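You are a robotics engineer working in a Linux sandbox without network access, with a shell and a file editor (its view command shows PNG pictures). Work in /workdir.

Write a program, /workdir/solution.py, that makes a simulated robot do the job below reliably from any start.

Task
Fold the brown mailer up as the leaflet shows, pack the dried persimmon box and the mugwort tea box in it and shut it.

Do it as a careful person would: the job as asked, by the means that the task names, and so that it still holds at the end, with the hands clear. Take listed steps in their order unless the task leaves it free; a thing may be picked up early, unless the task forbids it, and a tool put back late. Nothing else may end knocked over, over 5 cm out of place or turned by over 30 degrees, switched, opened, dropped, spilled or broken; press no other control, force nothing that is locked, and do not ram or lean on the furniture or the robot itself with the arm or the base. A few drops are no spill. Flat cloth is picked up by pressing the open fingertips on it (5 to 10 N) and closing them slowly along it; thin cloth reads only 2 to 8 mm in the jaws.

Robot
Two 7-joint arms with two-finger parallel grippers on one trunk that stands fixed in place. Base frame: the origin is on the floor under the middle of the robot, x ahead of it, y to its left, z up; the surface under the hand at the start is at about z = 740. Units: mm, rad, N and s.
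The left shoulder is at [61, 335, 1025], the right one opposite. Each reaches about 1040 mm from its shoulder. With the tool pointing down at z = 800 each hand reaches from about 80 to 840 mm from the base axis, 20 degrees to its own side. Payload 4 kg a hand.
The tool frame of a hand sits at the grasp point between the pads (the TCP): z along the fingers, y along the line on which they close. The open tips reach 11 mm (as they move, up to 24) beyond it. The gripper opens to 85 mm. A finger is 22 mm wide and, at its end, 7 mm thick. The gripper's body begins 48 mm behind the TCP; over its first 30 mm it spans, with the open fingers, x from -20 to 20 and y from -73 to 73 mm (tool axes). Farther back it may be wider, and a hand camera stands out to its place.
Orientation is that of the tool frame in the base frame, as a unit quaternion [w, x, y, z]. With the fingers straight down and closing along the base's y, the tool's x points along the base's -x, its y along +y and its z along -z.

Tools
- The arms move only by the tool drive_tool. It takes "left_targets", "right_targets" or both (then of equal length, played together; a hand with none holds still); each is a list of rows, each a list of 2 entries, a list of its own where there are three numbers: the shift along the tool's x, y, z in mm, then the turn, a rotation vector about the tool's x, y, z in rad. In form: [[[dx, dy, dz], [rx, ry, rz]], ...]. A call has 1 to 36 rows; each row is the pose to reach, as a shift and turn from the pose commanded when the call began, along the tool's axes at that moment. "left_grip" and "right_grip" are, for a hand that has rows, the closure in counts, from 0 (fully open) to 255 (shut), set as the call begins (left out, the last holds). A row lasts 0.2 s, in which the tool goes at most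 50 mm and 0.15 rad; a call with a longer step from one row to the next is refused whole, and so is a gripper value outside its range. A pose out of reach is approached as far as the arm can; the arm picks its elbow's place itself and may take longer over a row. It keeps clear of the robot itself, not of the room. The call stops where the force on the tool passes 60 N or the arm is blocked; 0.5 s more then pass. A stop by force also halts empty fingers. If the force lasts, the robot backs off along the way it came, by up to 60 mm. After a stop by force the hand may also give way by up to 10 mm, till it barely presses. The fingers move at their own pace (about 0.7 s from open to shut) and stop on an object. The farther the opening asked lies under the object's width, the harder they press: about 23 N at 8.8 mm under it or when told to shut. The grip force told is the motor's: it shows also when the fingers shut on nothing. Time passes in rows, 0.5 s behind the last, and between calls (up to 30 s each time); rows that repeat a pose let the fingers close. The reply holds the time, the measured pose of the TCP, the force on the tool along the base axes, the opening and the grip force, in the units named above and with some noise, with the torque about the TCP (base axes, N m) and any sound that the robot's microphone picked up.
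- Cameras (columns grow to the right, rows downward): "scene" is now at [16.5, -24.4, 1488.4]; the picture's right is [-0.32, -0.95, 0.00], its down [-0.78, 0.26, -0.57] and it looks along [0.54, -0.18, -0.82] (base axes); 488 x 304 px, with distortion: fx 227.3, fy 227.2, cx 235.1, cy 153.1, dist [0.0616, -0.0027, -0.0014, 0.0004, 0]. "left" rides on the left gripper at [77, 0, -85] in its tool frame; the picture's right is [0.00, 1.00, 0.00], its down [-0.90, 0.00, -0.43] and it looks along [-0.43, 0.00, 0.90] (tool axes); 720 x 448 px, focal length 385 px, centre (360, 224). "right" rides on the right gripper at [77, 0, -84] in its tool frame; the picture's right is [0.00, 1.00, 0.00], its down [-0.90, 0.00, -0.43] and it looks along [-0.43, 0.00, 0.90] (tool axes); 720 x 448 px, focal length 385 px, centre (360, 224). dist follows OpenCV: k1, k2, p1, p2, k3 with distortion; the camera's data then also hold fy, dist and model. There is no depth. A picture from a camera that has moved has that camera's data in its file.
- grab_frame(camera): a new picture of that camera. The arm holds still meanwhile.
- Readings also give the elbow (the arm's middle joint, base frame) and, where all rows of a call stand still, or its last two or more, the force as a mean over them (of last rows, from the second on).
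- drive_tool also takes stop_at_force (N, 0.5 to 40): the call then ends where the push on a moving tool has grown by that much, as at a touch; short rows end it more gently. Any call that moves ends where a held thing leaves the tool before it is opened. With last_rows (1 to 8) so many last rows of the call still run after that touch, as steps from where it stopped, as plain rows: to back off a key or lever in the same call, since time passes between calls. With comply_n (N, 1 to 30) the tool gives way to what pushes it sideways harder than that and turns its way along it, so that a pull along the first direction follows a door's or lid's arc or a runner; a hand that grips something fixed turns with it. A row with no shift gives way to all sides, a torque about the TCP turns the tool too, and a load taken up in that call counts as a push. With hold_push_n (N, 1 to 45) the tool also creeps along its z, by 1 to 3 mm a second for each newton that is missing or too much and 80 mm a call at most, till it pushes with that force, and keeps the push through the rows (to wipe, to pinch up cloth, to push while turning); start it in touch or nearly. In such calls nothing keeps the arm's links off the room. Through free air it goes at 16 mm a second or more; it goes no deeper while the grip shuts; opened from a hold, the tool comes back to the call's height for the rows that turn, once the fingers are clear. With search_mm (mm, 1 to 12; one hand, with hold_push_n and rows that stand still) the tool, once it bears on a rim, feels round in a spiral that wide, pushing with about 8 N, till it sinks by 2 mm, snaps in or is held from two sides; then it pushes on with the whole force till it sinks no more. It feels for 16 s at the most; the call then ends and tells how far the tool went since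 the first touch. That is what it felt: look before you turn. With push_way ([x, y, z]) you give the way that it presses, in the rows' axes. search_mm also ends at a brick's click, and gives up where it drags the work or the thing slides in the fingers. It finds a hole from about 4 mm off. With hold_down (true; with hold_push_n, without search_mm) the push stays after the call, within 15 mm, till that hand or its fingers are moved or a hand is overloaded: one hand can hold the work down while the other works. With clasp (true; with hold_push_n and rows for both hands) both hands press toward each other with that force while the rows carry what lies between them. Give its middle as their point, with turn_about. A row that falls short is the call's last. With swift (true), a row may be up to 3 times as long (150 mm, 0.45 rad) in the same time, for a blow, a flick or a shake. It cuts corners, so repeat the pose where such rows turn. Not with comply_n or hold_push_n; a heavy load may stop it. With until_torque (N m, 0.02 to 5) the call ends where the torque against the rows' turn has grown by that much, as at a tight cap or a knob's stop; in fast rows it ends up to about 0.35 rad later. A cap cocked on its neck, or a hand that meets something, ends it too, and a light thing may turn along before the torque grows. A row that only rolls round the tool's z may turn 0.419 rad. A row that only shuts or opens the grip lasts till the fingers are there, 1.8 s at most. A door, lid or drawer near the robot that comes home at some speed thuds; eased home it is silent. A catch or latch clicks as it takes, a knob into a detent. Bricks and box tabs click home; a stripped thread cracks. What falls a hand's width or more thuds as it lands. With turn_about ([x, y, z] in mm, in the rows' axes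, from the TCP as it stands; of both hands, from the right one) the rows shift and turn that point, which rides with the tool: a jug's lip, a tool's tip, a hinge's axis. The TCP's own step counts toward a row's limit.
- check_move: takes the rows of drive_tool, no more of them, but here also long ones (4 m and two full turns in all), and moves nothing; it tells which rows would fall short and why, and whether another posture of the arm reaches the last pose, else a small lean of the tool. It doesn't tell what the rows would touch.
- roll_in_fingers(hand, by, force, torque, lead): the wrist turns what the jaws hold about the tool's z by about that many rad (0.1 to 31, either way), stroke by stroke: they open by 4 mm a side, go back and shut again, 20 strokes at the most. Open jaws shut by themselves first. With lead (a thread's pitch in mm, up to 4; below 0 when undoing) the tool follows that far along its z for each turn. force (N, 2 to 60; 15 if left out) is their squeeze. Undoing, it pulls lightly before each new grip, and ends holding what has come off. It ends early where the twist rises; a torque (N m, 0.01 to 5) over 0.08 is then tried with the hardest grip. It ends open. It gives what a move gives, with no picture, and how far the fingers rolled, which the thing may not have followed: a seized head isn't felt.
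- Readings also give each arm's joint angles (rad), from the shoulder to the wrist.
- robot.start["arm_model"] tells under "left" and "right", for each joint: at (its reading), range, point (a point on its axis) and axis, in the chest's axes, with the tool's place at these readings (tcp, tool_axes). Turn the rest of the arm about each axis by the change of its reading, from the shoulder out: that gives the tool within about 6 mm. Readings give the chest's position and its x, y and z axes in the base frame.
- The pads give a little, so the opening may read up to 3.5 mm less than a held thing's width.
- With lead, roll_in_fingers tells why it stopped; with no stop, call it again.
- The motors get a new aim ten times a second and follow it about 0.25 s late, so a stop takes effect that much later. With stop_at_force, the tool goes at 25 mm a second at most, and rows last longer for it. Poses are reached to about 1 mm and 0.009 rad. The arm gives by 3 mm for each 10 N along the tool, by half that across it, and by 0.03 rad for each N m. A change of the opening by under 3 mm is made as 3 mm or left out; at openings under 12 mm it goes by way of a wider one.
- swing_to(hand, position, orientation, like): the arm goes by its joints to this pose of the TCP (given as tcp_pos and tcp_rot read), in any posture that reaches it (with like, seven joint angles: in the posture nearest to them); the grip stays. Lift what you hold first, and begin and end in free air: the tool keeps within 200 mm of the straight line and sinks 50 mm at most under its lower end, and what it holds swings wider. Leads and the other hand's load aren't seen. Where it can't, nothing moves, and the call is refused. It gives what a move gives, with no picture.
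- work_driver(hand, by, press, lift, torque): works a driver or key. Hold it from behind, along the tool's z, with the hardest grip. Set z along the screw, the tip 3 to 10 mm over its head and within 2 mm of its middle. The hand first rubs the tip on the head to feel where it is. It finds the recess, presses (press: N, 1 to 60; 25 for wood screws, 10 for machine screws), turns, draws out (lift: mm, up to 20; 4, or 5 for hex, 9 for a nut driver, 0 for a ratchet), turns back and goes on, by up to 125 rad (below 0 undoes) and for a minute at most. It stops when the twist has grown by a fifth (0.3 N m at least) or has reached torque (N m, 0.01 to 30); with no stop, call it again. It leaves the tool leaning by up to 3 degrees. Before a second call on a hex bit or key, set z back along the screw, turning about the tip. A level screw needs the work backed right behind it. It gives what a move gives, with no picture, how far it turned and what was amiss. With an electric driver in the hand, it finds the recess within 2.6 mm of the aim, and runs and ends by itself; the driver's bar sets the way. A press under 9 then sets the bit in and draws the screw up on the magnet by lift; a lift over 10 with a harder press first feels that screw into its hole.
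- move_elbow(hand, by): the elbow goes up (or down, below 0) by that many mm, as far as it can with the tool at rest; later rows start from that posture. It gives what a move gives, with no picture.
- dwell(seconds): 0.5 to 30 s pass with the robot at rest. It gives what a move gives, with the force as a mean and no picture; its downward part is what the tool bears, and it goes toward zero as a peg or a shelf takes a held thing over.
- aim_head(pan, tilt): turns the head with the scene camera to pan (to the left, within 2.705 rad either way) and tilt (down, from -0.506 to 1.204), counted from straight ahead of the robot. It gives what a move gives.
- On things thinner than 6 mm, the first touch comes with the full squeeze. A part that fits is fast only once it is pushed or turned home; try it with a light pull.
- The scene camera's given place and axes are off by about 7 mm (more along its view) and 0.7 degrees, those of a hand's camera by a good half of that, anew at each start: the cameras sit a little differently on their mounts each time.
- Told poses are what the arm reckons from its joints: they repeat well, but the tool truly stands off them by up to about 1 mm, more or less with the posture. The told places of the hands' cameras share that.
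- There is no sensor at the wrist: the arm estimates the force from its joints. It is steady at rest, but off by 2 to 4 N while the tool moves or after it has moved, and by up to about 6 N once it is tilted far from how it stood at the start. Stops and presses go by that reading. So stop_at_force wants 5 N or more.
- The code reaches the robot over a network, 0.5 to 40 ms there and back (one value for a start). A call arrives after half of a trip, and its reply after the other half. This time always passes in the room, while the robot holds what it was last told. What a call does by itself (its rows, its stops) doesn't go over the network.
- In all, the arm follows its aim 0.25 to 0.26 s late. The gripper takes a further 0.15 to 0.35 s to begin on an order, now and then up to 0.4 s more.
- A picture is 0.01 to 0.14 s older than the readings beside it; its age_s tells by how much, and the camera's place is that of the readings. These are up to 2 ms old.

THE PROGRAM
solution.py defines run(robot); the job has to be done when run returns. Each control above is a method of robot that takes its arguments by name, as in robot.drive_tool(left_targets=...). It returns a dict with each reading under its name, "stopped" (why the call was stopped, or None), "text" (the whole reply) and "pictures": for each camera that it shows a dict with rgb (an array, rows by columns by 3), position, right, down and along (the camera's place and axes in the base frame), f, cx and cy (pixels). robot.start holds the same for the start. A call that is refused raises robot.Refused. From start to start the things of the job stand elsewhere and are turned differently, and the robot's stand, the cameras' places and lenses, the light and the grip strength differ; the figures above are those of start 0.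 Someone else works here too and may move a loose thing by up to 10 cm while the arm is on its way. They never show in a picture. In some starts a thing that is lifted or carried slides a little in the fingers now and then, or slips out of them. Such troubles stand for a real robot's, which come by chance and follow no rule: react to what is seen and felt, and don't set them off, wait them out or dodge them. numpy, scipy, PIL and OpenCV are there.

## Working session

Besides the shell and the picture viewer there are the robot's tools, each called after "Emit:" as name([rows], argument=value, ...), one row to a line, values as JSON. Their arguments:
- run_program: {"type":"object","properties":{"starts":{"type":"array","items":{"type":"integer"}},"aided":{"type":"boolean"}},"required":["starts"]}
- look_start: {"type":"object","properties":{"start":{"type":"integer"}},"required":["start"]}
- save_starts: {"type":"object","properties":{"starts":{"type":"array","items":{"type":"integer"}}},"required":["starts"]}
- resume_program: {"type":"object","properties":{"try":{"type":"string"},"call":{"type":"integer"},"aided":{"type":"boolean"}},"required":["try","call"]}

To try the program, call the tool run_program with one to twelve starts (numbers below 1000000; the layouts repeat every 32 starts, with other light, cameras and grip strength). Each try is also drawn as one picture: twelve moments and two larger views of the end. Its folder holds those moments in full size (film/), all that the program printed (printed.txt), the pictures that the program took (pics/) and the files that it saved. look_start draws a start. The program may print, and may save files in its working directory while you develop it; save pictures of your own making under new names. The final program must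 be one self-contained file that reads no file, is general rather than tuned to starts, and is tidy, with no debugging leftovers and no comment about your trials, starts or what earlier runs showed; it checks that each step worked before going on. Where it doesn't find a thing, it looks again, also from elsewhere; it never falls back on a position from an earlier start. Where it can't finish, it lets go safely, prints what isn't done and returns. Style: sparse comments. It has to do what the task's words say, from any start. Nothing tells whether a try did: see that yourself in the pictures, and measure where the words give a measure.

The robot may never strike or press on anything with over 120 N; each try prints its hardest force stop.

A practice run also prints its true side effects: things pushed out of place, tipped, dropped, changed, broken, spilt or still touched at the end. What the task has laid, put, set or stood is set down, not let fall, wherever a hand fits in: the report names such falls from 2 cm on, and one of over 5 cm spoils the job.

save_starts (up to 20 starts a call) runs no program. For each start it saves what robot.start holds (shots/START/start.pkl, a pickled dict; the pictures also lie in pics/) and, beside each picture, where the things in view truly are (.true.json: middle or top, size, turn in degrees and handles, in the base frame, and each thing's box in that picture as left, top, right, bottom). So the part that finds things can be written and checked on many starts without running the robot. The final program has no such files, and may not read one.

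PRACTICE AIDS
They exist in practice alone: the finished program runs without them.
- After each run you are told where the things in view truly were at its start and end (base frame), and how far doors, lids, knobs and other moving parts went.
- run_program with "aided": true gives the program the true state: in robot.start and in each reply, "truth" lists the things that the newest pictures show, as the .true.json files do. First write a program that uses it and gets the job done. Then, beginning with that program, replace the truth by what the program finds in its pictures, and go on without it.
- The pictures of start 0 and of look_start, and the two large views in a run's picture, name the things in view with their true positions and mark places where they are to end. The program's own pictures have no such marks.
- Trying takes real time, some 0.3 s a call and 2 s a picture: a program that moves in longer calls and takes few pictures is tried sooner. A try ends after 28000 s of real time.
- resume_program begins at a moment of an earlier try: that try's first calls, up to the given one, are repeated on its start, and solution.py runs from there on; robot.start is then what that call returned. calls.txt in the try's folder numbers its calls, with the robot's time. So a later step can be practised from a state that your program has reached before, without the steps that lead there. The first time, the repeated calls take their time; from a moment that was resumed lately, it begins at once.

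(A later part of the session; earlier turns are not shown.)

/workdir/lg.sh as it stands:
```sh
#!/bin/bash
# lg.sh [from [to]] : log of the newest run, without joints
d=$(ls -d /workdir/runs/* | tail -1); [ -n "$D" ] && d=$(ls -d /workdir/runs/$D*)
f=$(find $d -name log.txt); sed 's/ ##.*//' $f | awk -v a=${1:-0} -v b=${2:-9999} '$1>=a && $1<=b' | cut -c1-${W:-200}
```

```bash
cd /workdir && cat > lq.sh <<'E'
#!/bin/bash
W=300 ./lg.sh "$@" | grep -v taken | sed -E "s/ (${X:-[lr]lw|tf})=[^ ]*//g; s/ l=-1 / /; s/ t[0-9.]+ / /; s/, 74[12]\]/]/; s/stopped in row/STOP/; s/; the comm.*//" | cut -c1-230
E
D=041_start5 ./lq.sh 1 14; D=041_start5 ./lq.sh 68 150 | grep -v 'fold_ears'
```

```text
1 survey:264 L[-166.5 114.7 279.2] F[1 0 0] o85/0 R[40.6 -114.3 272.5] F[1 0 -1] o85/0  M[561, 10] -39 0 
2 survey:265 L[-157.7 143.0 205.9] F[0 0 0] o85/0 R[40.6 -114.3 272.4] F[0 0 1] o85/0  M[561, 10] -39 0 
3 survey:266 L[-151.7 140.9 194.5] F[0 -1 0] o0/14 R[37.5 -110.8 260.2] F[0 1 1] o0/14  M[561, 10] -39 0 
6 survey:268 L[-100.3 60.7 260.3] F[1 -1 0] o0/14 R[105.5 -178.9 195.2] F[0 -1 -2] o0/15  M[561, 10] -39 0 
9 square_up:290 L[35.4 165.1 11.0] F[2 0 0] o0/14 R[34.9 -164.9 9.7] F[0 -1 3] o0/15  M[561, 10] -39 0 
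10 square_up:291 L[35.3 165.2 2.9] F[-2 1 9] o0/16 R[35.0 -164.6 2.3] F[-3 -2 11] o0/16  M[562, 10] -39 0 
11 square_up:295 L[-113.0 107.6 3.0] F[5 -1 8] o0/16 R[92.8 -149.0 2.5] F[-5 1 14] o0/17  M[515, 4] -7 0 
12 square_up:296 L[-116.8 105.9 20.2] F[2 0 0] o0/15 R[93.8 -148.4 19.9] F[0 1 1] o0/15  M[514, 4] -6 0 
13 look:257 R[-30.0 -205.2 195.1] F[1 -1 -2] o0/15  M[514, 4] -6 0 
68 press:273 R[-2.8 -54.9 12.6] F[0 0 -1] o0/21 bw=68 fw=71 rbe=82 rfe=83 M[513, -3] 2 0 
69 press:274 R[-2.3 -56.1 4.9] F[-7 -6 28] o0/16 bw=68 fw=71 rbe=82 rfe=83 M[513, -3] 2 0 
70 look:257 L[-30.2 205.1 195.3] F[1 1 0] o0/14 bw=68 fw=71 rbe=82 rfe=83 M[513, -3] 2 0 
83 look:257 L[-30.3 204.7 195.2] F[0 -1 0] o0/15 bw=68 fw=72 lbe=82 lfe=84 rbe=82 rfe=83 M[514, -2] 2 0 
85 lift_flap:389 L[-0.4 246.1 50.8] F[2 0 0] o0/14 bw=68 fw=72 rbe=82 rfe=83 M[514, -2] 2 0 
86 peel:305 L[-0.1 245.5 8.4] F[2 0 1] o0/14 bw=68 fw=72 rbe=82 rfe=83 M[514, -2] 2 0 
87 peel:306 L[-0.4 234.0 -0.1] F[1 6 2] o0/14 bw=68 fw=72 lfe=84 rbe=82 rfe=83 M[514, -2] 2 0 
88 peel:307 L[-0.4 206.0 52.1] F[0 6 7] o0/14 bw=68 fw=72 lbe=82 lfe=84 liw=43 lwt=14 rbe=82 rfe=83 M[514, -2] 2 0 
89 peel:308 L[-0.5 208.9 64.0] F[2 -1 -1] o0/14 bw=68 fw=72 lbe=82 lfe=84 liw=16 lwt=1 rbe=82 rfe=83 M[514, -2] 2 0 
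90 look:257 L[-30.2 205.5 194.9] F[1 0 -1] o0/14 bw=68 fw=72 lbe=82 lfe=84 rbe=82 rfe=83 M[514, -2] 2 0 
92 let_go:277 R[-2.6 -57.6 25.5] F[-1 -1 0] o0/21 bw=68 fw=72 lbe=82 lfe=84 rbe=82 rfe=83 M[514, -2] 2 0 
93 hold_ears:406 R[0.2 -100.4 89.8] F[2 -1 1] o0/20 bw=68 fw=72 liw=16 rbe=82 rfe=83 M[514, -2] 2 0 
94 hold_ears:407 R[0.5 -100.1 78.3] F[1 1 1] o66/0 bw=68 fw=72 liw=16 rbe=82 rfe=83 M[514, -2] 2 0 
95 hold_ears:408 R[0.9 -100.1 64.0] F[2 -1 6] o67/1 bw=70 fw=72 lfe=84 rbe=82 rfe=83 M[514, -2] 2 0 
96 hold_ears:409 R[1.1 -100.3 58.0] F[1 -2 7] o45/0 bw=82 fw=83 lfe=84 rbe=82 rfe=83 M[514, -2] 2 0 
97 hold_ears:410 R[2.4 -99.5 51.5] F[-1 -1 15] o29/1 bw=89 fw=92 lfe=84 l=-5 rbe=83 rfe=84 M[514, -2] 2 0 
99 crease_side:425 L[-0.3 244.1 60.1] F[1 -2 0] o0/14 bw=89 fw=92 liw=16 lwt=1 l=-5 rbe=83 rfe=84 M[514, -2] 2 0 
100 crease_side:426 L[0.3 230.7 7.3] F[0 7 1] o0/14 bw=89 fw=92 liw=17 lwt=1 l=-5 rbe=84 rfe=84 M[514, -4] 2 0 
101 crease_side:427 L[-0.3 70.4 111.0] F[0 2 0] o0/14 lbe=89 lfe=89 liw=36 low=83 lwt=13 l=-6 rbe=86 rfe=87 M[514, -4] 2 0 
102 crease_side:428 L[-0.7 166.8 44.1] F[0 0 -1] o0/14 bw=90 lbe=85 lfe=89 liw=19 low=37 lwt=4 rbe=86 rfe=87 M[514, -4] 2 0 
103 crease_side:429 L[-0.7 95.8 82.3] F[2 0 -2] o0/14 bw=90 lbe=89 lfe=90 liw=19 low=88 lwt=5 rbe=86 rfe=87 M[514, -4] 2 0 
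104 crease_side:431 L[-0.6 89.5 81.1] F[0 1 0] o0/16 bw=90 lbe=90 lfe=90 liw=24 low=90 lwt=10 rbe=86 rfe=87 M[514, -4] 2 0 
105 crease_side:431 L[0.8 85.2 78.7] F[0 6 4] o0/15 bw=90 lbe=90 lfe=90 liw=31 low=90 lwt=20 rbe=86 rfe=87 M[515, -5] 2 0 
106 crease_side:431 L[0.9 79.2 73.6] F[-1 5 6] o0/14 bw=90 lbe=90 lfe=90 liw=29 low=90 lwt=55 rbe=86 rfe=87 M[515, -5] 2 0 
107 crease_side:431 L[1.1 78.2 72.4] F[-2 8 16] o0/14 bw=90 lbe=90 lfe=90 liw=23 low=90 lwt=65 rbe=86 rfe=87 M[515, -5] 2 0 
108 crease_side:432 L[-0.3 200.3 72.1] F[0 -1 -1] o0/14 bw=90 fw=92 liw=19 low=48 lwt=31 l=-6 rbe=87 rfe=87 M[515, -5] 2 0 
109 look:257 L[-30.3 204.9 195.1] F[1 1 0] o0/14 bw=90 fw=92 liw=19 l=-6 rbe=87 rfe=87 M[515, -5] 2 0 
111 roll_side:445 L[0.6 192.8 84.6] F[1 0 0] o66/0 bw=90 fw=92 liw=19 low=48 lwt=31 rbe=87 rfe=87 M[515, -5] 2 0 
112 roll_side:447 L[0.4 110.8 73.7] F[2 0 1] o66/1 bw=90 lbe=89 lfe=90 liw=26 low=86 lwt=47 rbe=87 rfe=87 M[515, -5] 2 0 
113 roll_side:448 L[-0.3 83.2 54.2] F[1 1 2] o67/0 fw=92 lbe=90 lfe=90 liw=42 low=90 lwt=66 rbe=87 rfe=87 M[515, -5] 2 0 
114 roll_side:450 L[-0.2 76.7 39.2] F[1 -1 2] o48/0 fw=91 lbe=90 lfe=90 liw=58 low=90 lwt=68 rbe=87 rfe=87 M[515, -5] 2 0 
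115 roll_side:450 L[0.3 81.0 25.0] F[2 -1 2] o42/0 bw=90 fw=91 lbe=90 lfe=90 liw=74 low=90 lwt=70 rbe=87 rfe=87 M[515, -5] 2 0 
116 roll_side:450 L[0.3 82.7 13.7] F[2 -1 2] o37/0 bw=90 fw=91 lbe=90 lfe=90 liw=83 low=90 lwt=71 rbe=87 rfe=87 M[515, -5] 2 0 
117 roll_side:450 L[-0.2 85.4 9.3] F[3 -1 1] o31/0 bw=90 fw=91 lbe=90 lfe=90 liw=89 low=90 lwt=71 rbe=87 rfe=87 M[515, -5] 2 0 
118 roll_side:450 L[0.0 87.4 8.9] F[2 -1 0] o26/0 bw=90 fw=91 lbe=90 lfe=90 liw=93 low=90 lwt=71 rbe=87 rfe=87 M[515, -5] 2 0 
119 roll_side:450 L[-0.1 89.5 8.9] F[3 -1 0] o23/0 bw=90 fw=91 lbe=90 lfe=90 liw=97 low=89 lwt=71 rbe=87 rfe=87 M[515, -5] 2 0 
120 roll_side:450 L[-0.4 90.5 8.7] F[2 -1 0] o21/1 bw=90 fw=91 lbe=90 lfe=90 liw=99 low=89 lwt=71 rbe=87 rfe=87 M[515, -5] 2 0 
121 roll_side:450 L[0.0 92.2 8.6] F[2 -1 0] o17/1 bw=90 fw=91 lbe=90 lfe=90 liw=103 low=90 lwt=71 rbe=87 rfe=87 M[515, -5] 2 0 
122 roll_side:451 L[-0.3 95.1 9.4] F[1 0 0] o9/26 fw=91 lbe=90 lfe=90 liw=111 low=90 lwt=69 rbe=87 rfe=87 M[515, -4] 2 0 
123 roll_side:454 L[-0.0 94.5 11.0] F[3 -1 0] o30/1 fw=91 lbe=90 lfe=90 liw=102 low=89 lwt=66 rbe=87 rfe=87 M[515, -4] 2 0 
124 roll_side:455 L[-0.3 94.8 81.2] F[1 2 0] o30/0 lbe=88 lfe=89 liw=64 low=66 lwt=42 l=-6 rbe=83 rfe=84 row=3 M[516, 0, 746] 2 2 
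125 roll_side:456 L[-0.6 93.4 80.4] F[1 2 0] o0/20 lbe=87 lfe=88 liw=68 low=52 lwt=43 l=-6 rbe=84 rfe=84 row=2 M[516, 0, 745] 2 2 
126 roll_side:457 L[0.5 91.0 65.6] F[-4 4 30] o0/16 lbe=89 lfe=89 liw=81 low=53 lwt=38 l=-6 rbe=82 rfe=82 M[516, 0] 2 0 
127 run:562 R[0.1 -100.2 61.8] F[0 -1 -1] o60/0 lbe=92 lfe=92 liw=82 low=54 lwt=38 l=-6 rbe=76 rfe=74 M[516, 0] 2 0 
128 look:257 R[-30.2 -205.2 195.6] F[1 0 -1] o0/22 bw=90 fw=92 lbe=98 lfe=95 liw=82 low=54 lwt=38 rbe=76 M[517, 0] 2 0 
130 lift_flap:389 R[-0.7 -246.5 49.9] F[2 1 2] o0/22 bw=90 fw=92 lbe=98 lfe=96 liw=82 low=54 lwt=38 M[517, 0] 2 0 
131 peel:305 R[-0.6 -245.6 8.3] F[0 0 1] o0/21 bw=90 fw=92 lbe=98 lfe=96 liw=82 low=55 lwt=38 M[517, 0] 2 0 
132 peel:306 R[-0.0 -234.3 -0.1] F[-1 -7 3] o0/21 bw=90 fw=92 lbe=99 lfe=97 liw=82 low=55 lwt=37 M[517, 0] 2 0 
133 peel:307 R[-0.3 -204.6 50.7] F[1 -5 3] o0/21 fw=91 lbe=99 lfe=97 liw=83 low=55 lwt=36 rfe=74 riw=43 rwt=17 M[517, 0] 2 0 
134 peel:308 R[0.1 -209.1 64.3] F[2 1 0] o0/21 bw=90 fw=91 lbe=100 lfe=97 liw=84 low=55 lwt=36 riw=17 rwt=2 M[517, 0] 2 0 
135 look:257 R[-29.9 -206.3 196.1] F[1 -1 -2] o0/21 bw=90 fw=91 lbe=100 lfe=98 liw=84 low=56 lwt=36 rbe=76 M[517, 0] 2 0 
137 crease_side:425 R[-0.1 -245.4 60.2] F[0 0 0] o0/21 bw=90 fw=91 lbe=100 lfe=98 liw=84 low=56 lwt=35 riw=17 rwt=2 M[517, 0] 2 0 
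138 crease_side:426 R[0.6 -230.9 7.9] F[2 -7 0] o0/22 bw=90 fw=91 lbe=101 lfe=99 liw=85 low=56 lwt=34 riw=17 rwt=3 M[517, 0] 2 0 
139 crease_side:427 R[-0.1 -71.5 110.4] F[-2 -3 -2] o0/21 bw=90 fw=91 lbe=103 lfe=100 liw=86 low=57 lwt=34 rbe=76 rfe=74 M[517, 0] 2 0 
140 crease_side:428 R[-0.1 -167.6 44.9] F[-1 -4 -2] o0/21 lbe=103 lfe=100 liw=86 low=57 lwt=34 rbe=76 rfe=74 riw=17 rwt=3 M[517, 0] 2 0 
141 crease_side:429 R[0.2 -96.5 82.3] F[0 -3 -2] o0/21 lbe=103 lfe=100 liw=86 low=57 lwt=33 rbe=76 rfe=74 rwt=3 M[517, 0] 2 0 
142 crease_side:431 R[-0.2 -88.6 81.6] F[-2 -3 -2] o0/21 lbe=103 lfe=100 liw=86 low=57 lwt=33 rbe=76 rfe=74 rwt=3 M[517, 0] 2 0 
143 crease_side:431 R[0.5 -82.5 77.4] F[-1 -3 -3] o0/21 lbe=103 lfe=100 liw=86 low=57 lwt=33 rbe=76 rfe=74 rwt=3 M[517, 0] 2 0 
144 crease_side:431 R[0.4 -77.2 71.5] F[0 -4 -2] o0/21 lbe=103 lfe=101 liw=86 low=58 lwt=33 rbe=76 rfe=74 rwt=3 M[517, 0] 2 0 
145 crease_side:431 R[0.4 -73.9 65.6] F[-1 -2 -2] o0/21 lbe=103 lfe=101 liw=86 low=58 lwt=33 rbe=76 rfe=74 rwt=3 M[517, 0] 2 0 
146 crease_side:432 R[-0.2 -201.3 72.5] F[0 -2 -1] o0/21 bw=90 fw=90 lbe=103 lfe=101 liw=86 low=58 lwt=33 riw=17 rwt=3 M[517, 0] 2 0 
147 look:257 R[-30.3 -205.8 195.3] F[0 -1 -2] o0/21 bw=90 fw=90 lbe=103 lfe=101 liw=86 low=58 lwt=33 rbe=76 M[517, 0] 2 0 
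149 roll_side:445 R[-12.8 -225.3 168.5] F[-1 0 -1] o66/0 bw=90 fw=91 lbe=102 lfe=101 liw=86 low=58 lwt=33 riw=17 M[517, 0] 2 0 right hand out of reach, approached as far as the arm can: row 10 (row 10: joint 7 at its end (1 is at 
```

```bash
cd /workdir && X='[lr]lw|tf|[lr][bf]e|l' ; export X; D=041_start25 ./lq.sh 88 170 | grep -v 'fold_ears\|look\|peel:30[568]\|lift_flap' | cut -c1-150; echo; D=041_start3 ./lq.sh 88 130 | grep -v 'fold_ears\|look\|peel:30[568]\|lift_flap' | cut -c1-150
```

```text
94 peel:307 L[-0.7 206.1 51.9] F[-1 7 5] o0/32 bw=69 fw=71 liw=42 lwt=14 M[514, 37] 2 0 
98 let_go:277 R[-2.5 -56.8 26.1] F[-2 2 -1] o0/32 bw=69 fw=71 M[513, 37] 2 0 
99 hold_ears:406 R[-0.1 -100.4 89.8] F[1 2 -1] o0/32 bw=69 fw=71 liw=16 M[513, 37] 2 0 
100 hold_ears:407 R[-0.4 -100.1 77.4] F[1 2 -1] o66/0 bw=69 fw=71 liw=16 M[513, 37] 2 0 
101 hold_ears:408 R[0.9 -100.2 63.9] F[0 0 7] o66/1 bw=70 fw=72 M[513, 37] 2 0 
102 hold_ears:409 R[0.4 -99.5 56.8] F[1 0 6] o45/0 bw=83 fw=85 M[513, 37] 2 0 
103 hold_ears:410 R[1.4 -99.6 50.9] F[-1 1 12] o30/0 bw=90 fw=92 M[513, 37] 2 0 
105 crease_side:425 L[-0.9 245.6 59.7] F[0 -1 -2] o0/33 bw=91 fw=92 liw=16 lwt=1 M[513, 37] 2 0 
106 crease_side:426 L[0.6 231.5 7.2] F[0 7 -1] o0/31 bw=92 fw=92 liw=16 lwt=1 M[514, 36] 2 0 
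107 crease_side:427 L[-0.5 70.4 110.4] F[-1 2 -3] o0/32 liw=48 low=76 lwt=13 row=2 M[513, 34, 743] 2 1 
108 crease_side:428 L[-0.2 167.7 44.7] F[-1 0 -2] o0/32 bw=92 fw=92 liw=28 low=32 lwt=5 M[513, 34] 2 0 
109 crease_side:429 L[-0.4 96.2 82.2] F[-2 3 -3] o0/32 bw=92 liw=29 low=85 lwt=7 M[513, 34] 2 0 
110 crease_side:431 L[-0.1 88.3 81.7] F[-1 2 -3] o0/33 bw=92 liw=32 low=89 lwt=8 M[513, 34] 2 0 
111 crease_side:431 L[-0.1 84.5 79.1] F[-2 4 2] o0/32 bw=92 liw=41 low=90 lwt=14 M[513, 34] 2 0 
112 crease_side:431 L[0.2 79.5 75.3] F[-1 6 6] o0/32 bw=92 liw=51 low=90 lwt=32 M[513, 34] 2 0 
113 crease_side:431 L[0.3 76.4 72.8] F[-3 7 14] o0/32 bw=92 liw=32 low=90 lwt=57 M[513, 34] 2 0 
114 crease_side:432 L[-0.5 201.2 71.9] F[-1 -2 -4] o0/32 bw=92 fw=92 liw=28 low=48 lwt=26 M[513, 34] 2 0 
117 roll_side:445 L[-0.6 192.3 84.1] F[0 0 0] o66/0 bw=92 fw=92 liw=28 low=48 lwt=26 M[513, 34] 2 0 
118 roll_side:447 L[-0.4 110.7 72.9] F[0 1 1] o66/0 bw=92 liw=39 low=84 lwt=40 M[513, 34] 2 0 
119 roll_side:448 L[0.2 83.3 53.5] F[1 1 3] o67/0 bw=92 liw=54 low=90 lwt=56 M[513, 34] 2 0 
120 roll_side:450 L[-0.1 77.1 38.6] F[0 -1 4] o49/0 bw=91 liw=64 low=90 lwt=62 M[513, 34] 2 0 
121 roll_side:450 L[-0.4 80.3 24.0] F[1 -1 4] o41/0 bw=91 fw=91 liw=78 low=90 lwt=66 M[513, 34] 2 0 
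122 roll_side:450 L[-0.3 83.1 13.5] F[0 -2 3] o36/0 bw=91 fw=91 liw=87 low=90 lwt=67 M[513, 34] 2 0 
123 roll_side:450 L[-0.6 84.9 8.9] F[0 -1 2] o31/0 bw=91 fw=91 liw=92 low=90 lwt=67 M[513, 34] 2 0 
124 roll_side:450 L[-0.2 88.2 9.4] F[1 -3 0] o26/1 bw=91 fw=91 liw=98 low=90 lwt=67 M[513, 34] 2 0 
125 roll_side:450 L[-0.4 89.6 9.0] F[0 -4 0] o24/1 bw=91 fw=91 liw=101 low=90 lwt=67 M[513, 34] 2 0 
126 roll_side:450 L[-0.3 90.6 8.8] F[0 -4 -1] o20/1 bw=91 fw=91 liw=103 low=90 lwt=67 M[513, 34] 2 0 
127 roll_side:450 L[-0.3 92.4 8.7] F[1 -3 -1] o17/0 bw=91 fw=91 liw=107 low=90 lwt=67 M[513, 34] 2 0 
128 roll_side:451 L[-0.2 95.2 10.0] F[-1 1 0] o9/40 bw=91 fw=91 liw=113 low=90 lwt=67 M[514, 34, 743] 2 1 
129 roll_side:454 L[-0.2 94.7 10.9] F[1 -1 0] o30/1 fw=91 liw=108 low=89 lwt=60 M[514, 34] 2 0 
130 roll_side:455 L[-0.2 95.9 81.2] F[-1 0 -1] o30/2 liw=83 low=82 lwt=43 row=9 M[514, 46, 756] 2 9 
131 roll_side:456 L[0.1 96.1 79.1] F[0 3 1] o10/40 liw=123 low=90 lwt=53 row=8 M[514, 44, 755] 2 8 
132 roll_side:457 L[0.3 94.0 51.9] F[-1 4 6] o9/40 bw=91 liw=117 low=90 lwt=63 M[515, 33] 2 0 
133 run:562 R[-0.3 -100.2 62.1] F[0 0 0] o61/0 fw=86 liw=118 low=90 lwt=62 M[515, 31] 2 0 
139 peel:307 R[-0.2 -205.7 50.5] F[-1 -6 5] o0/30 bw=86 fw=86 liw=119 low=90 lwt=60 riw=36 rwt=19 M[515, 34] 2 0 
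143 crease_side:425 R[-1.0 -244.9 58.9] F[-1 1 -2] o0/30 bw=86 fw=86 liw=120 low=90 lwt=60 riw=12 rwt=3 M[514, 31] 2 0 
144 crease_side:426 R[0.9 -230.8 6.8] F[-1 -5 0] o0/31 bw=86 fw=86 liw=120 low=90 lwt=60 riw=12 rwt=4 M[515, 34] 2 0 
145 crease_side:427 R[-0.3 -71.5 110.2] F[-1 0 0] o0/30 liw=120 low=90 lwt=60 riw=26 row=88 rwt=14 M[515, 32] 2 0 
146 crease_side:428 R[-0.7 -167.3 43.9] F[0 2 -1] o0/30 fw=86 liw=120 low=90 lwt=60 riw=15 row=40 rwt=6 M[515, 31] 2 0 
147 crease_side:429 R[-0.3 -95.8 81.5] F[-1 -1 -2] o0/31 liw=120 low=90 lwt=60 riw=15 row=90 rwt=7 M[515, 31] 2 0 
148 crease_side:431 R[0.5 -90.3 80.5] F[0 -3 0] o0/30 liw=120 low=90 lwt=60 riw=20 row=90 rwt=14 M[515, 32] 2 0 
149 crease_side:431 R[0.7 -85.1 78.5] F[-1 -5 2] o0/30 liw=120 low=90 lwt=60 riw=25 row=91 rwt=23 M[515, 34] 2 0 
150 crease_side:431 R[0.7 -79.1 74.1] F[0 -3 5] o0/31 liw=120 low=90 lwt=60 riw=25 row=91 rwt=52 M[515, 34] 2 0 
151 crease_side:431 R[1.0 -76.9 71.0] F[-1 -6 11] o0/30 liw=120 low=90 lwt=60 riw=15 row=91 rwt=77 M[515, 34] 2 0 
152 crease_side:432 R[-0.5 -201.0 71.7] F[0 1 -1] o0/31 bw=86 fw=86 liw=120 low=90 lwt=60 riw=15 row=50 rwt=37 M[515, 31] 2 0 
155 roll_side:445 R[-0.2 -193.0 84.4] F[1 1 0] o66/0 bw=86 fw=86 liw=120 low=90 lwt=60 riw=15 row=50 rwt=37 M[514, 31] 2 0 
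156 roll_side:447 R[-0.4 -110.6 72.3] F[0 0 0] o66/0 liw=120 low=90 lwt=60 riw=20 row=84 rwt=57 M[514, 31] 2 0 
157 roll_side:448 R[-0.2 -82.8 52.7] F[0 0 1] o66/0 liw=120 low=90 lwt=60 riw=28 row=90 rwt=80 M[514, 31] 2 0 
158 roll_side:450 R[-0.6 -77.5 38.0] F[0 2 1] o48/0 fw=85 liw=120 low=90 lwt=60 riw=30 row=90 rwt=94 M[514, 31] 2 0 
159 roll_side:450 R[-0.7 -80.8 24.3] F[1 3 2] o42/1 fw=86 liw=120 low=90 lwt=60 riw=45 row=90 rwt=97 M[514, 31] 2 0 
160 roll_side:450 R[-0.3 -83.5 12.8] F[0 2 0] o36/0 fw=86 liw=120 low=90 lwt=60 riw=56 row=90 rwt=97 M[514, 31] 2 0 
161 roll_side:450 R[-0.5 -85.9 9.1] F[0 1 0] o31/0 fw=86 liw=120 low=90 lwt=60 riw=62 row=90 rwt=97 M[514, 31] 2 0 
162 roll_side:450 R[0.1 -87.8 9.7] F[0 2 2] o27/7 fw=86 liw=120 low=90 lwt=60 riw=68 row=89 rwt=94 M[515, 30] 2 0 
163 roll_side:450 R[-0.7 -89.5 7.9] F[1 0 0] o23/0 fw=86 liw=120 low=90 lwt=60 riw=87 row=89 rwt=80 M[515, 31] 2 0 STOP 2 (right hand): the held thing

88 peel:307 L[0.5 206.5 51.8] F[-1 5 6] o0/32 bw=70 fw=70 liw=43 lwt=14 M[569, -56] 2 0 
92 let_go:277 R[-4.5 -56.6 26.0] F[-1 -1 -1] o0/32 bw=70 fw=70 M[568, -55] 2 0 
93 hold_ears:406 R[0.3 -100.2 91.1] F[-1 1 -1] o0/32 bw=70 fw=70 liw=16 M[568, -55] 2 0 
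94 hold_ears:407 R[0.1 -100.1 77.9] F[-2 0 0] o66/0 bw=70 fw=70 liw=16 M[568, -55] 2 0 
95 hold_ears:408 R[1.2 -99.9 64.0] F[-2 -2 6] o66/1 bw=70 fw=71 M[568, -55] 2 0 
96 hold_ears:409 R[0.8 -100.4 56.1] F[-2 -3 6] o37/0 bw=85 fw=85 M[568, -55] 2 0 
97 hold_ears:410 R[3.0 -100.0 49.6] F[-1 -2 14] o28/0 bw=92 fw=92 M[568, -55] 2 0 
99 crease_side:425 L[-0.0 244.3 60.5] F[0 -3 -1] o0/32 bw=92 fw=92 liw=16 lwt=1 M[568, -55] 2 0 
100 crease_side:426 L[0.6 230.3 8.8] F[-1 4 1] o0/32 bw=92 fw=92 liw=18 lwt=2 M[569, -57] 2 0 
101 crease_side:427 L[-0.2 70.9 111.1] F[-1 0 -2] o0/32 bw=91 liw=43 low=79 lwt=12 row=2 M[569, -58, 745] 2 2 
102 crease_side:428 L[0.4 167.6 44.0] F[2 -1 -2] o0/32 bw=91 fw=92 liw=26 low=37 lwt=5 row=1 M[568, -58, 743] 2 1 
103 crease_side:429 L[-0.4 95.5 82.4] F[1 0 -2] o0/32 bw=92 liw=26 low=86 lwt=5 row=2 M[568, -58, 744] 2 1 
104 crease_side:431 L[0.2 89.6 80.9] F[0 2 -1] o0/30 bw=92 liw=26 low=90 lwt=8 row=2 M[568, -58, 743] 2 1 
105 crease_side:431 L[0.9 84.4 77.5] F[-1 5 0] o0/33 bw=92 liw=29 low=90 lwt=12 M[569, -63] 2 0 
106 crease_side:431 L[1.2 78.7 76.2] F[0 4 6] o0/32 bw=92 liw=41 low=90 lwt=22 M[570, -65] 2 0 
107 crease_side:431 L[1.3 74.6 71.9] F[0 3 13] o0/32 bw=92 liw=39 low=90 lwt=54 M[570, -65] 2 0 
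108 crease_side:432 L[-0.4 199.9 71.9] F[1 -2 -2] o0/32 bw=92 fw=92 liw=26 low=49 lwt=24 M[570, -65] 2 0 
111 roll_side:445 L[-0.1 192.4 84.2] F[-1 -1 -1] o66/0 bw=92 fw=92 liw=26 low=49 lwt=24 M[570, -65] 2 0 
112 roll_side:447 L[-0.2 110.9 72.0] F[0 1 1] o66/0 bw=92 liw=37 low=87 lwt=38 M[570, -65] 2 0 
113 roll_side:448 L[-0.7 82.5 54.0] F[1 1 1] o67/1 bw=92 liw=53 low=90 lwt=55 M[570, -65] 2 0 
114 roll_side:450 L[-0.5 76.9 38.7] F[1 -1 1] o48/0 bw=91 fw=91 liw=62 low=90 lwt=65 M[570, -65] 2 0 
115 roll_side:450 L[-0.7 80.2 24.0] F[-1 -2 0] o41/0 bw=91 fw=91 liw=76 low=90 lwt=66 M[570, -65] 2 0 
116 roll_side:450 L[-0.2 83.1 13.1] F[1 -1 0] o36/1 bw=91 fw=91 liw=86 low=90 lwt=68 M[570, -65] 2 0 
117 roll_side:450 L[-0.4 85.1 9.3] F[0 -1 1] o32/1 bw=91 fw=91 liw=91 low=90 lwt=68 M[570, -65] 2 0 
118 roll_side:450 L[-0.5 87.1 9.1] F[0 -2 0] o26/1 bw=91 fw=91 liw=95 low=90 lwt=68 M[570, -65] 2 0 
119 roll_side:450 L[-0.4 89.0 8.9] F[1 -2 -1] o23/1 bw=91 fw=91 liw=99 low=90 lwt=68 M[570, -65] 2 0 
120 roll_side:450 L[-0.2 90.4 8.7] F[0 -4 -2] o20/1 bw=91 fw=91 liw=102 low=90 lwt=68 M[570, -65] 2 0 
121 roll_side:450 L[-0.2 92.2 8.4] F[0 -4 -2] o17/1 bw=91 fw=91 liw=105 low=90 lwt=68 M[570, -65] 2 0 
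122 roll_side:451 L[0.2 95.2 9.3] F[1 -1 0] o9/40 bw=91 liw=113 low=90 lwt=67 M[570, -65] 2 0 
123 roll_side:454 L[-0.4 93.8 11.4] F[-1 -2 0] o30/1 bw=91 liw=106 low=89 lwt=62 M[570, -65] 2 0 
124 roll_side:455 L[-0.3 95.2 81.5] F[1 -1 -1] o30/0 liw=65 low=59 lwt=39 row=1 M[570, -60] 2 0 
125 roll_side:456 L[-0.7 92.6 79.7] F[0 0 0] o0/32 liw=69 low=47 lwt=40 M[570, -60] 2 0 
126 roll_side:457 L[0.1 91.0 65.9] F[-6 5 25] o0/30 liw=82 low=48 lwt=39 M[570, -60] 2 0 
127 run:562 R[-0.0 -100.2 62.1] F[-2 0 0] o60/0 liw=83 low=48 lwt=39 M[570, -60] 2 0 
```

```bash
cd /workdir && ls && cat src/a_core.py src/b_model.py
```

```text
dev
lg.sh
lq.sh
mk.sh
pics
run1.py
run2.py
runs
shots
solution.py
src
start0
tmp
"""Folds a roll-end mailer from its flat blank, packs two small boxes in it and shuts it."""
import cv2
import numpy as np
from scipy.spatial.transform import Rotation

LEFT, RIGHT = 1, -1
HAND = {LEFT: 'left', RIGHT: 'right'}


class Failed(Exception):
    pass


# ---------------------------------------------------------------- geometry

def vec(*a):
    return np.array(a, float)


def unit(v):
    return np.asarray(v, float) / np.linalg.norm(v)


def sin(deg):
    return np.sin(np.radians(deg))


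def cos(deg):
    return np.cos(np.radians(deg))


def turn(x=0.0, y=0.0, z=0.0):
    """Rotation matrix of a rotation vector given in degrees."""
    return Rotation.from_rotvec([x, y, z], degrees=True).as_matrix()


def rotvec(R):
    return Rotation.from_matrix(R).as_rotvec()


DOWN = np.diag([-1.0, 1.0, -1.0])


def attitude(side, roll=0.0, tilt=0.0, lean=0.0):
    """Tool down with its camera toward the robot, rolled, then pointed inward by tilt and ahead by lean."""
    return turn(x=-side * tilt) @ turn(y=-lean) @ turn(z=side * roll) @ DOWN


def attitude_angles(side, R):
    """Inverse of attitude, with the roll in the range that the wrist can pass through."""
    x, y, z = Rotation.from_matrix(R @ DOWN).as_euler('XYZ', degrees=True)
    return vec((side * z + 50) % 360 - 50, -side * x, -y)


def tip_reach(opening):
    """How far the fingertips stand beyond the TCP."""
    return np.sqrt(57.5 ** 2 - (opening / 2 - 5.7) ** 2) - 33


def counts(opening):
    return int(np.clip(round(255 * (1 - opening / 85.2)), 0, 255))


class Frame:
    """A place on the table: x toward the lid, y to the left, z up from the table top."""

    def __init__(self, x, y, yaw, z=740.0):
        self.origin, self.yaw, self.R = vec(x, y, z), yaw, turn(z=yaw)

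    def point(self, p):
        return self.origin + np.asarray(p, float) @ self.R.T

    def local(self, p):
        return (np.asarray(p, float) - self.origin) @ self.R

    def pose(self, p, R, tool_point=(0, 0, 0)):
        """The TCP pose that brings a point of the tool to p."""
        return self.point(p - R @ np.asarray(tool_point, float)), self.R @ R

    def tip(self, p, R, opening=0.0):
        return self.pose(vec(*p), R, (0, 0, tip_reach(opening)))

    def low_tip(self, p, R):
        """Like tip for shut fingers, but the height is that of their lowest corner."""
        return self.tip(vec(*p) + [0, 0, 11 * abs(R[2, 0]) + 7.5 * abs(R[2, 1])], R)


# ---------------------------------------------------------------- motion

class Arms:
    """Drives both hands through absolute poses and keeps track of what was commanded."""

    def __init__(self, robot):
        self.robot, self.reply = robot, robot.start
        self.goal = {side: self.pose(side) for side in HAND}

    def read(self, side, name):
        return np.array(self.reply[f'{HAND[side]}_{name}'], float)

    def pose(self, side):
        w, x, y, z = self.read(side, 'tcp_rot')
        return self.read(side, 'tcp_pos'), Rotation.from_quat([x, y, z, w]).as_matrix()

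    def lag(self, side):
        """How far something holds the hand off its commanded place."""
        return self.pose(side)[0] - self.goal[side][0]

    @staticmethod
    def between(side, a, b):
        (p0, R0), (p1, R1) = a, b
        change = rotvec(R0.T @ R1)
        if np.linalg.norm(change) < 0.7:
            return (lambda t: (p0 + t * (p1 - p0), R0 @ Rotation.from_rotvec(t * change).as_matrix()),
                    np.linalg.norm(change))
        a0, a1 = attitude_angles(side, R0), attitude_angles(side, R1)
        at = lambda t: (p0 + t * (p1 - p0), attitude(side, *(a0 + t * (a1 - a0))))
        steps = [np.linalg.norm(rotvec(at(t)[1].T @ at(t + 0.1)[1])) for t in np.arange(10) / 10]
        return at, 10 * max(steps)

    def rows(self, ways, step):
        ways = {side: [self.goal[side], *way] for side, way in ways.items()}
        rows = {side: [] for side in ways}
        for i in range(1, max(map(len, ways.values()))):
            legs = {s: (w[min(i - 1, len(w) - 1)], w[min(i, len(w) - 1)]) for s, w in ways.items()}
            paths = {s: self.between(s, *leg) for s, leg in legs.items()}
            n = max(max(np.linalg.norm(b[0] - a[0]) / step, paths[s][1] / 0.14) for s, (a, b) in legs.items())
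            n = max(1, int(np.ceil(n - 1e-6)))
            for side, (at, _) in paths.items():
                rows[side] += [at(k / n) for k in range(1, n + 1)]
        return rows

    def move(self, ways, step=45.0, opening=None, rest=0, **options):
        """Plays a list of poses for each hand in ways; step is the most mm for a row."""
        rows = {side: r + r[-1:] * rest for side, r in self.rows(ways, step).items()}
        for first in range(0, len(next(iter(rows.values()))), 36):
            call = dict(options)
            for side, all_rows in rows.items():
                p0, R0 = self.goal[side]
                part = all_rows[first:first + 36]
                call[f'{HAND[side]}_targets'] = [[((p - p0) @ R0).tolist(), rotvec(R0.T @ R).tolist()]
                                                 for p, R in part]
                if opening and side in opening and first == 0:
                    call[f'{HAND[side]}_grip'] = counts(opening[side])
            self.reply = self.robot.drive_tool(**call)
            short = 'out of reach' in self.reply['text'] or 'short by' in self.reply['text']
            for side, all_rows in rows.items():
                self.goal[side] = self.pose(side) if short else all_rows[first:first + 36][-1]
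            if self.reply['stopped']:
                self.goal = {side: self.pose(side) for side in HAND}
            if short:
                raise Failed('a pose is out of reach')
            if self.reply['stopped']:
                if 'stop_at_force' in options:
                    return False
                raise Failed(f"a move was stopped ({self.reply['stopped']})")
        return True

    def swing(self, side, pose, wrist):
        """Goes to a pose by the joints, into the posture with the elbow up that the job is done in."""
        x, y, z, w = Rotation.from_matrix(pose[1]).as_quat()
        self.reply = self.robot.swing_to(hand=HAND[side], position=pose[0].tolist(), orientation=[w, x, y, z],
                                         like=[0.1, 0.5, -0.2, 1.6, 0.3, 1.0, wrist])
        self.goal[side] = self.pose(side) if self.reply['stopped'] else pose

    def go(self, side, *way, opening=None, **options):
        return self.move({side: way}, opening=None if opening is None else {side: opening}, **options)

    def grip(self, side, opening):
        self.go(side, self.goal[side], opening=opening)

    def shifted(self, side, by):
        p, R = self.goal[side]
        return p + by, R

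    def backed(self, side, mm):
        p, R = self.goal[side]
        return p - mm * R[:, 2], R

    def wait(self, seconds):
        self.reply = self.robot.dwell(seconds=seconds)


# ---------------------------------------------------------------- the blank

CARD = 2.6
MID = CARD / 2
FLOOR_X, FLOOR_Y, EAR_Y, WING_Y = 59.0, 98.3, 95.0, 87.0
RIM = 65.6
LID_X, TUCK_X, TOP_Y, INNER_Y, EDGE_Y = 122.4, 237.0, 161.3, 168.2, 230.3


def oblong(x0, x1, y0, y1):
    return [(x0, y0), (x1, y0), (x1, y1), (x0, y1)]


def panels():
    """Name: parent, a point on its crease, the crease's axis and its outline, all as the blank lies flat."""
    out = {
        'floor': (None, None, None, oblong(-FLOOR_X, FLOOR_X, -FLOOR_Y, FLOOR_Y)),
        'front': ('floor', (-FLOOR_X, 0), (0, 1, 0), oblong(-121.5, -FLOOR_X, -EAR_Y, EAR_Y)),
        'back': ('floor', (FLOOR_X, 0), (0, -1, 0), oblong(FLOOR_X, LID_X, -EAR_Y, EAR_Y)),
        'lid': ('back', (LID_X, 0), (0, -1, 0), oblong(LID_X, TUCK_X, -WING_Y, WING_Y)),
        'tuck': ('lid', (TUCK_X, 0), (0, -1, 0), [(TUCK_X, -82.5), (272, -82.5), (287, -76), (293.5, -61),
                                                  (293.5, 61), (287, 76), (272, 82.5), (TUCK_X, 82.5)]),
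    }
    ear = [(61.5, EAR_Y), (120, EAR_Y), (118, 126), (107, 147.5), (61.5, 147.5)]
    wing = [(124.4, WING_Y), (229, WING_Y), (211, 141.5), (173, 141.5), (152, 128), (137, 115), (127, 100)]
    for s in HAND:
        for name, parent, y, outline in (
                ('front ear', 'front', EAR_Y, [(-x, y) for x, y in ear[::-1]]),
                ('back ear', 'back', EAR_Y, ear),
                ('wing', 'lid', WING_Y, wing),
                ('outer', 'floor', FLOOR_Y, oblong(-FLOOR_X, FLOOR_X, FLOOR_Y, TOP_Y)),
                ('top', ('outer', s), TOP_Y, oblong(-56, 56, TOP_Y, INNER_Y)),
                ('inner', ('top', s), INNER_Y, [(-56, INNER_Y), (56, INNER_Y), (53, EDGE_Y), (-53, EDGE_Y)])):
            out[name, s] = (parent, (0, s * y), (s, 0, 0), [(a, s * b) for a, b in outline][::s])
    return out


PANELS = panels()


def placed(name, angles):
    """Rotation and shift that take a panel from the flat blank to where these fold angles put it."""
    parent, point, axis, _ = PANELS[name]
    if parent is None:
        return np.eye(3), np.zeros(3)
    R0, t0 = placed(parent, angles)
    R, p = turn(*(vec(*axis) * angles.get(name, 0.0))), vec(*point, MID)
    return R0 @ R, R0 @ (p - R @ p) + t0


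def carried(name, angles, p, R=np.eye(3)):
    """A point and an attitude that ride on a panel."""
    Rp, t = placed(name, angles)
    return Rp @ vec(*p) + t, Rp @ R
```

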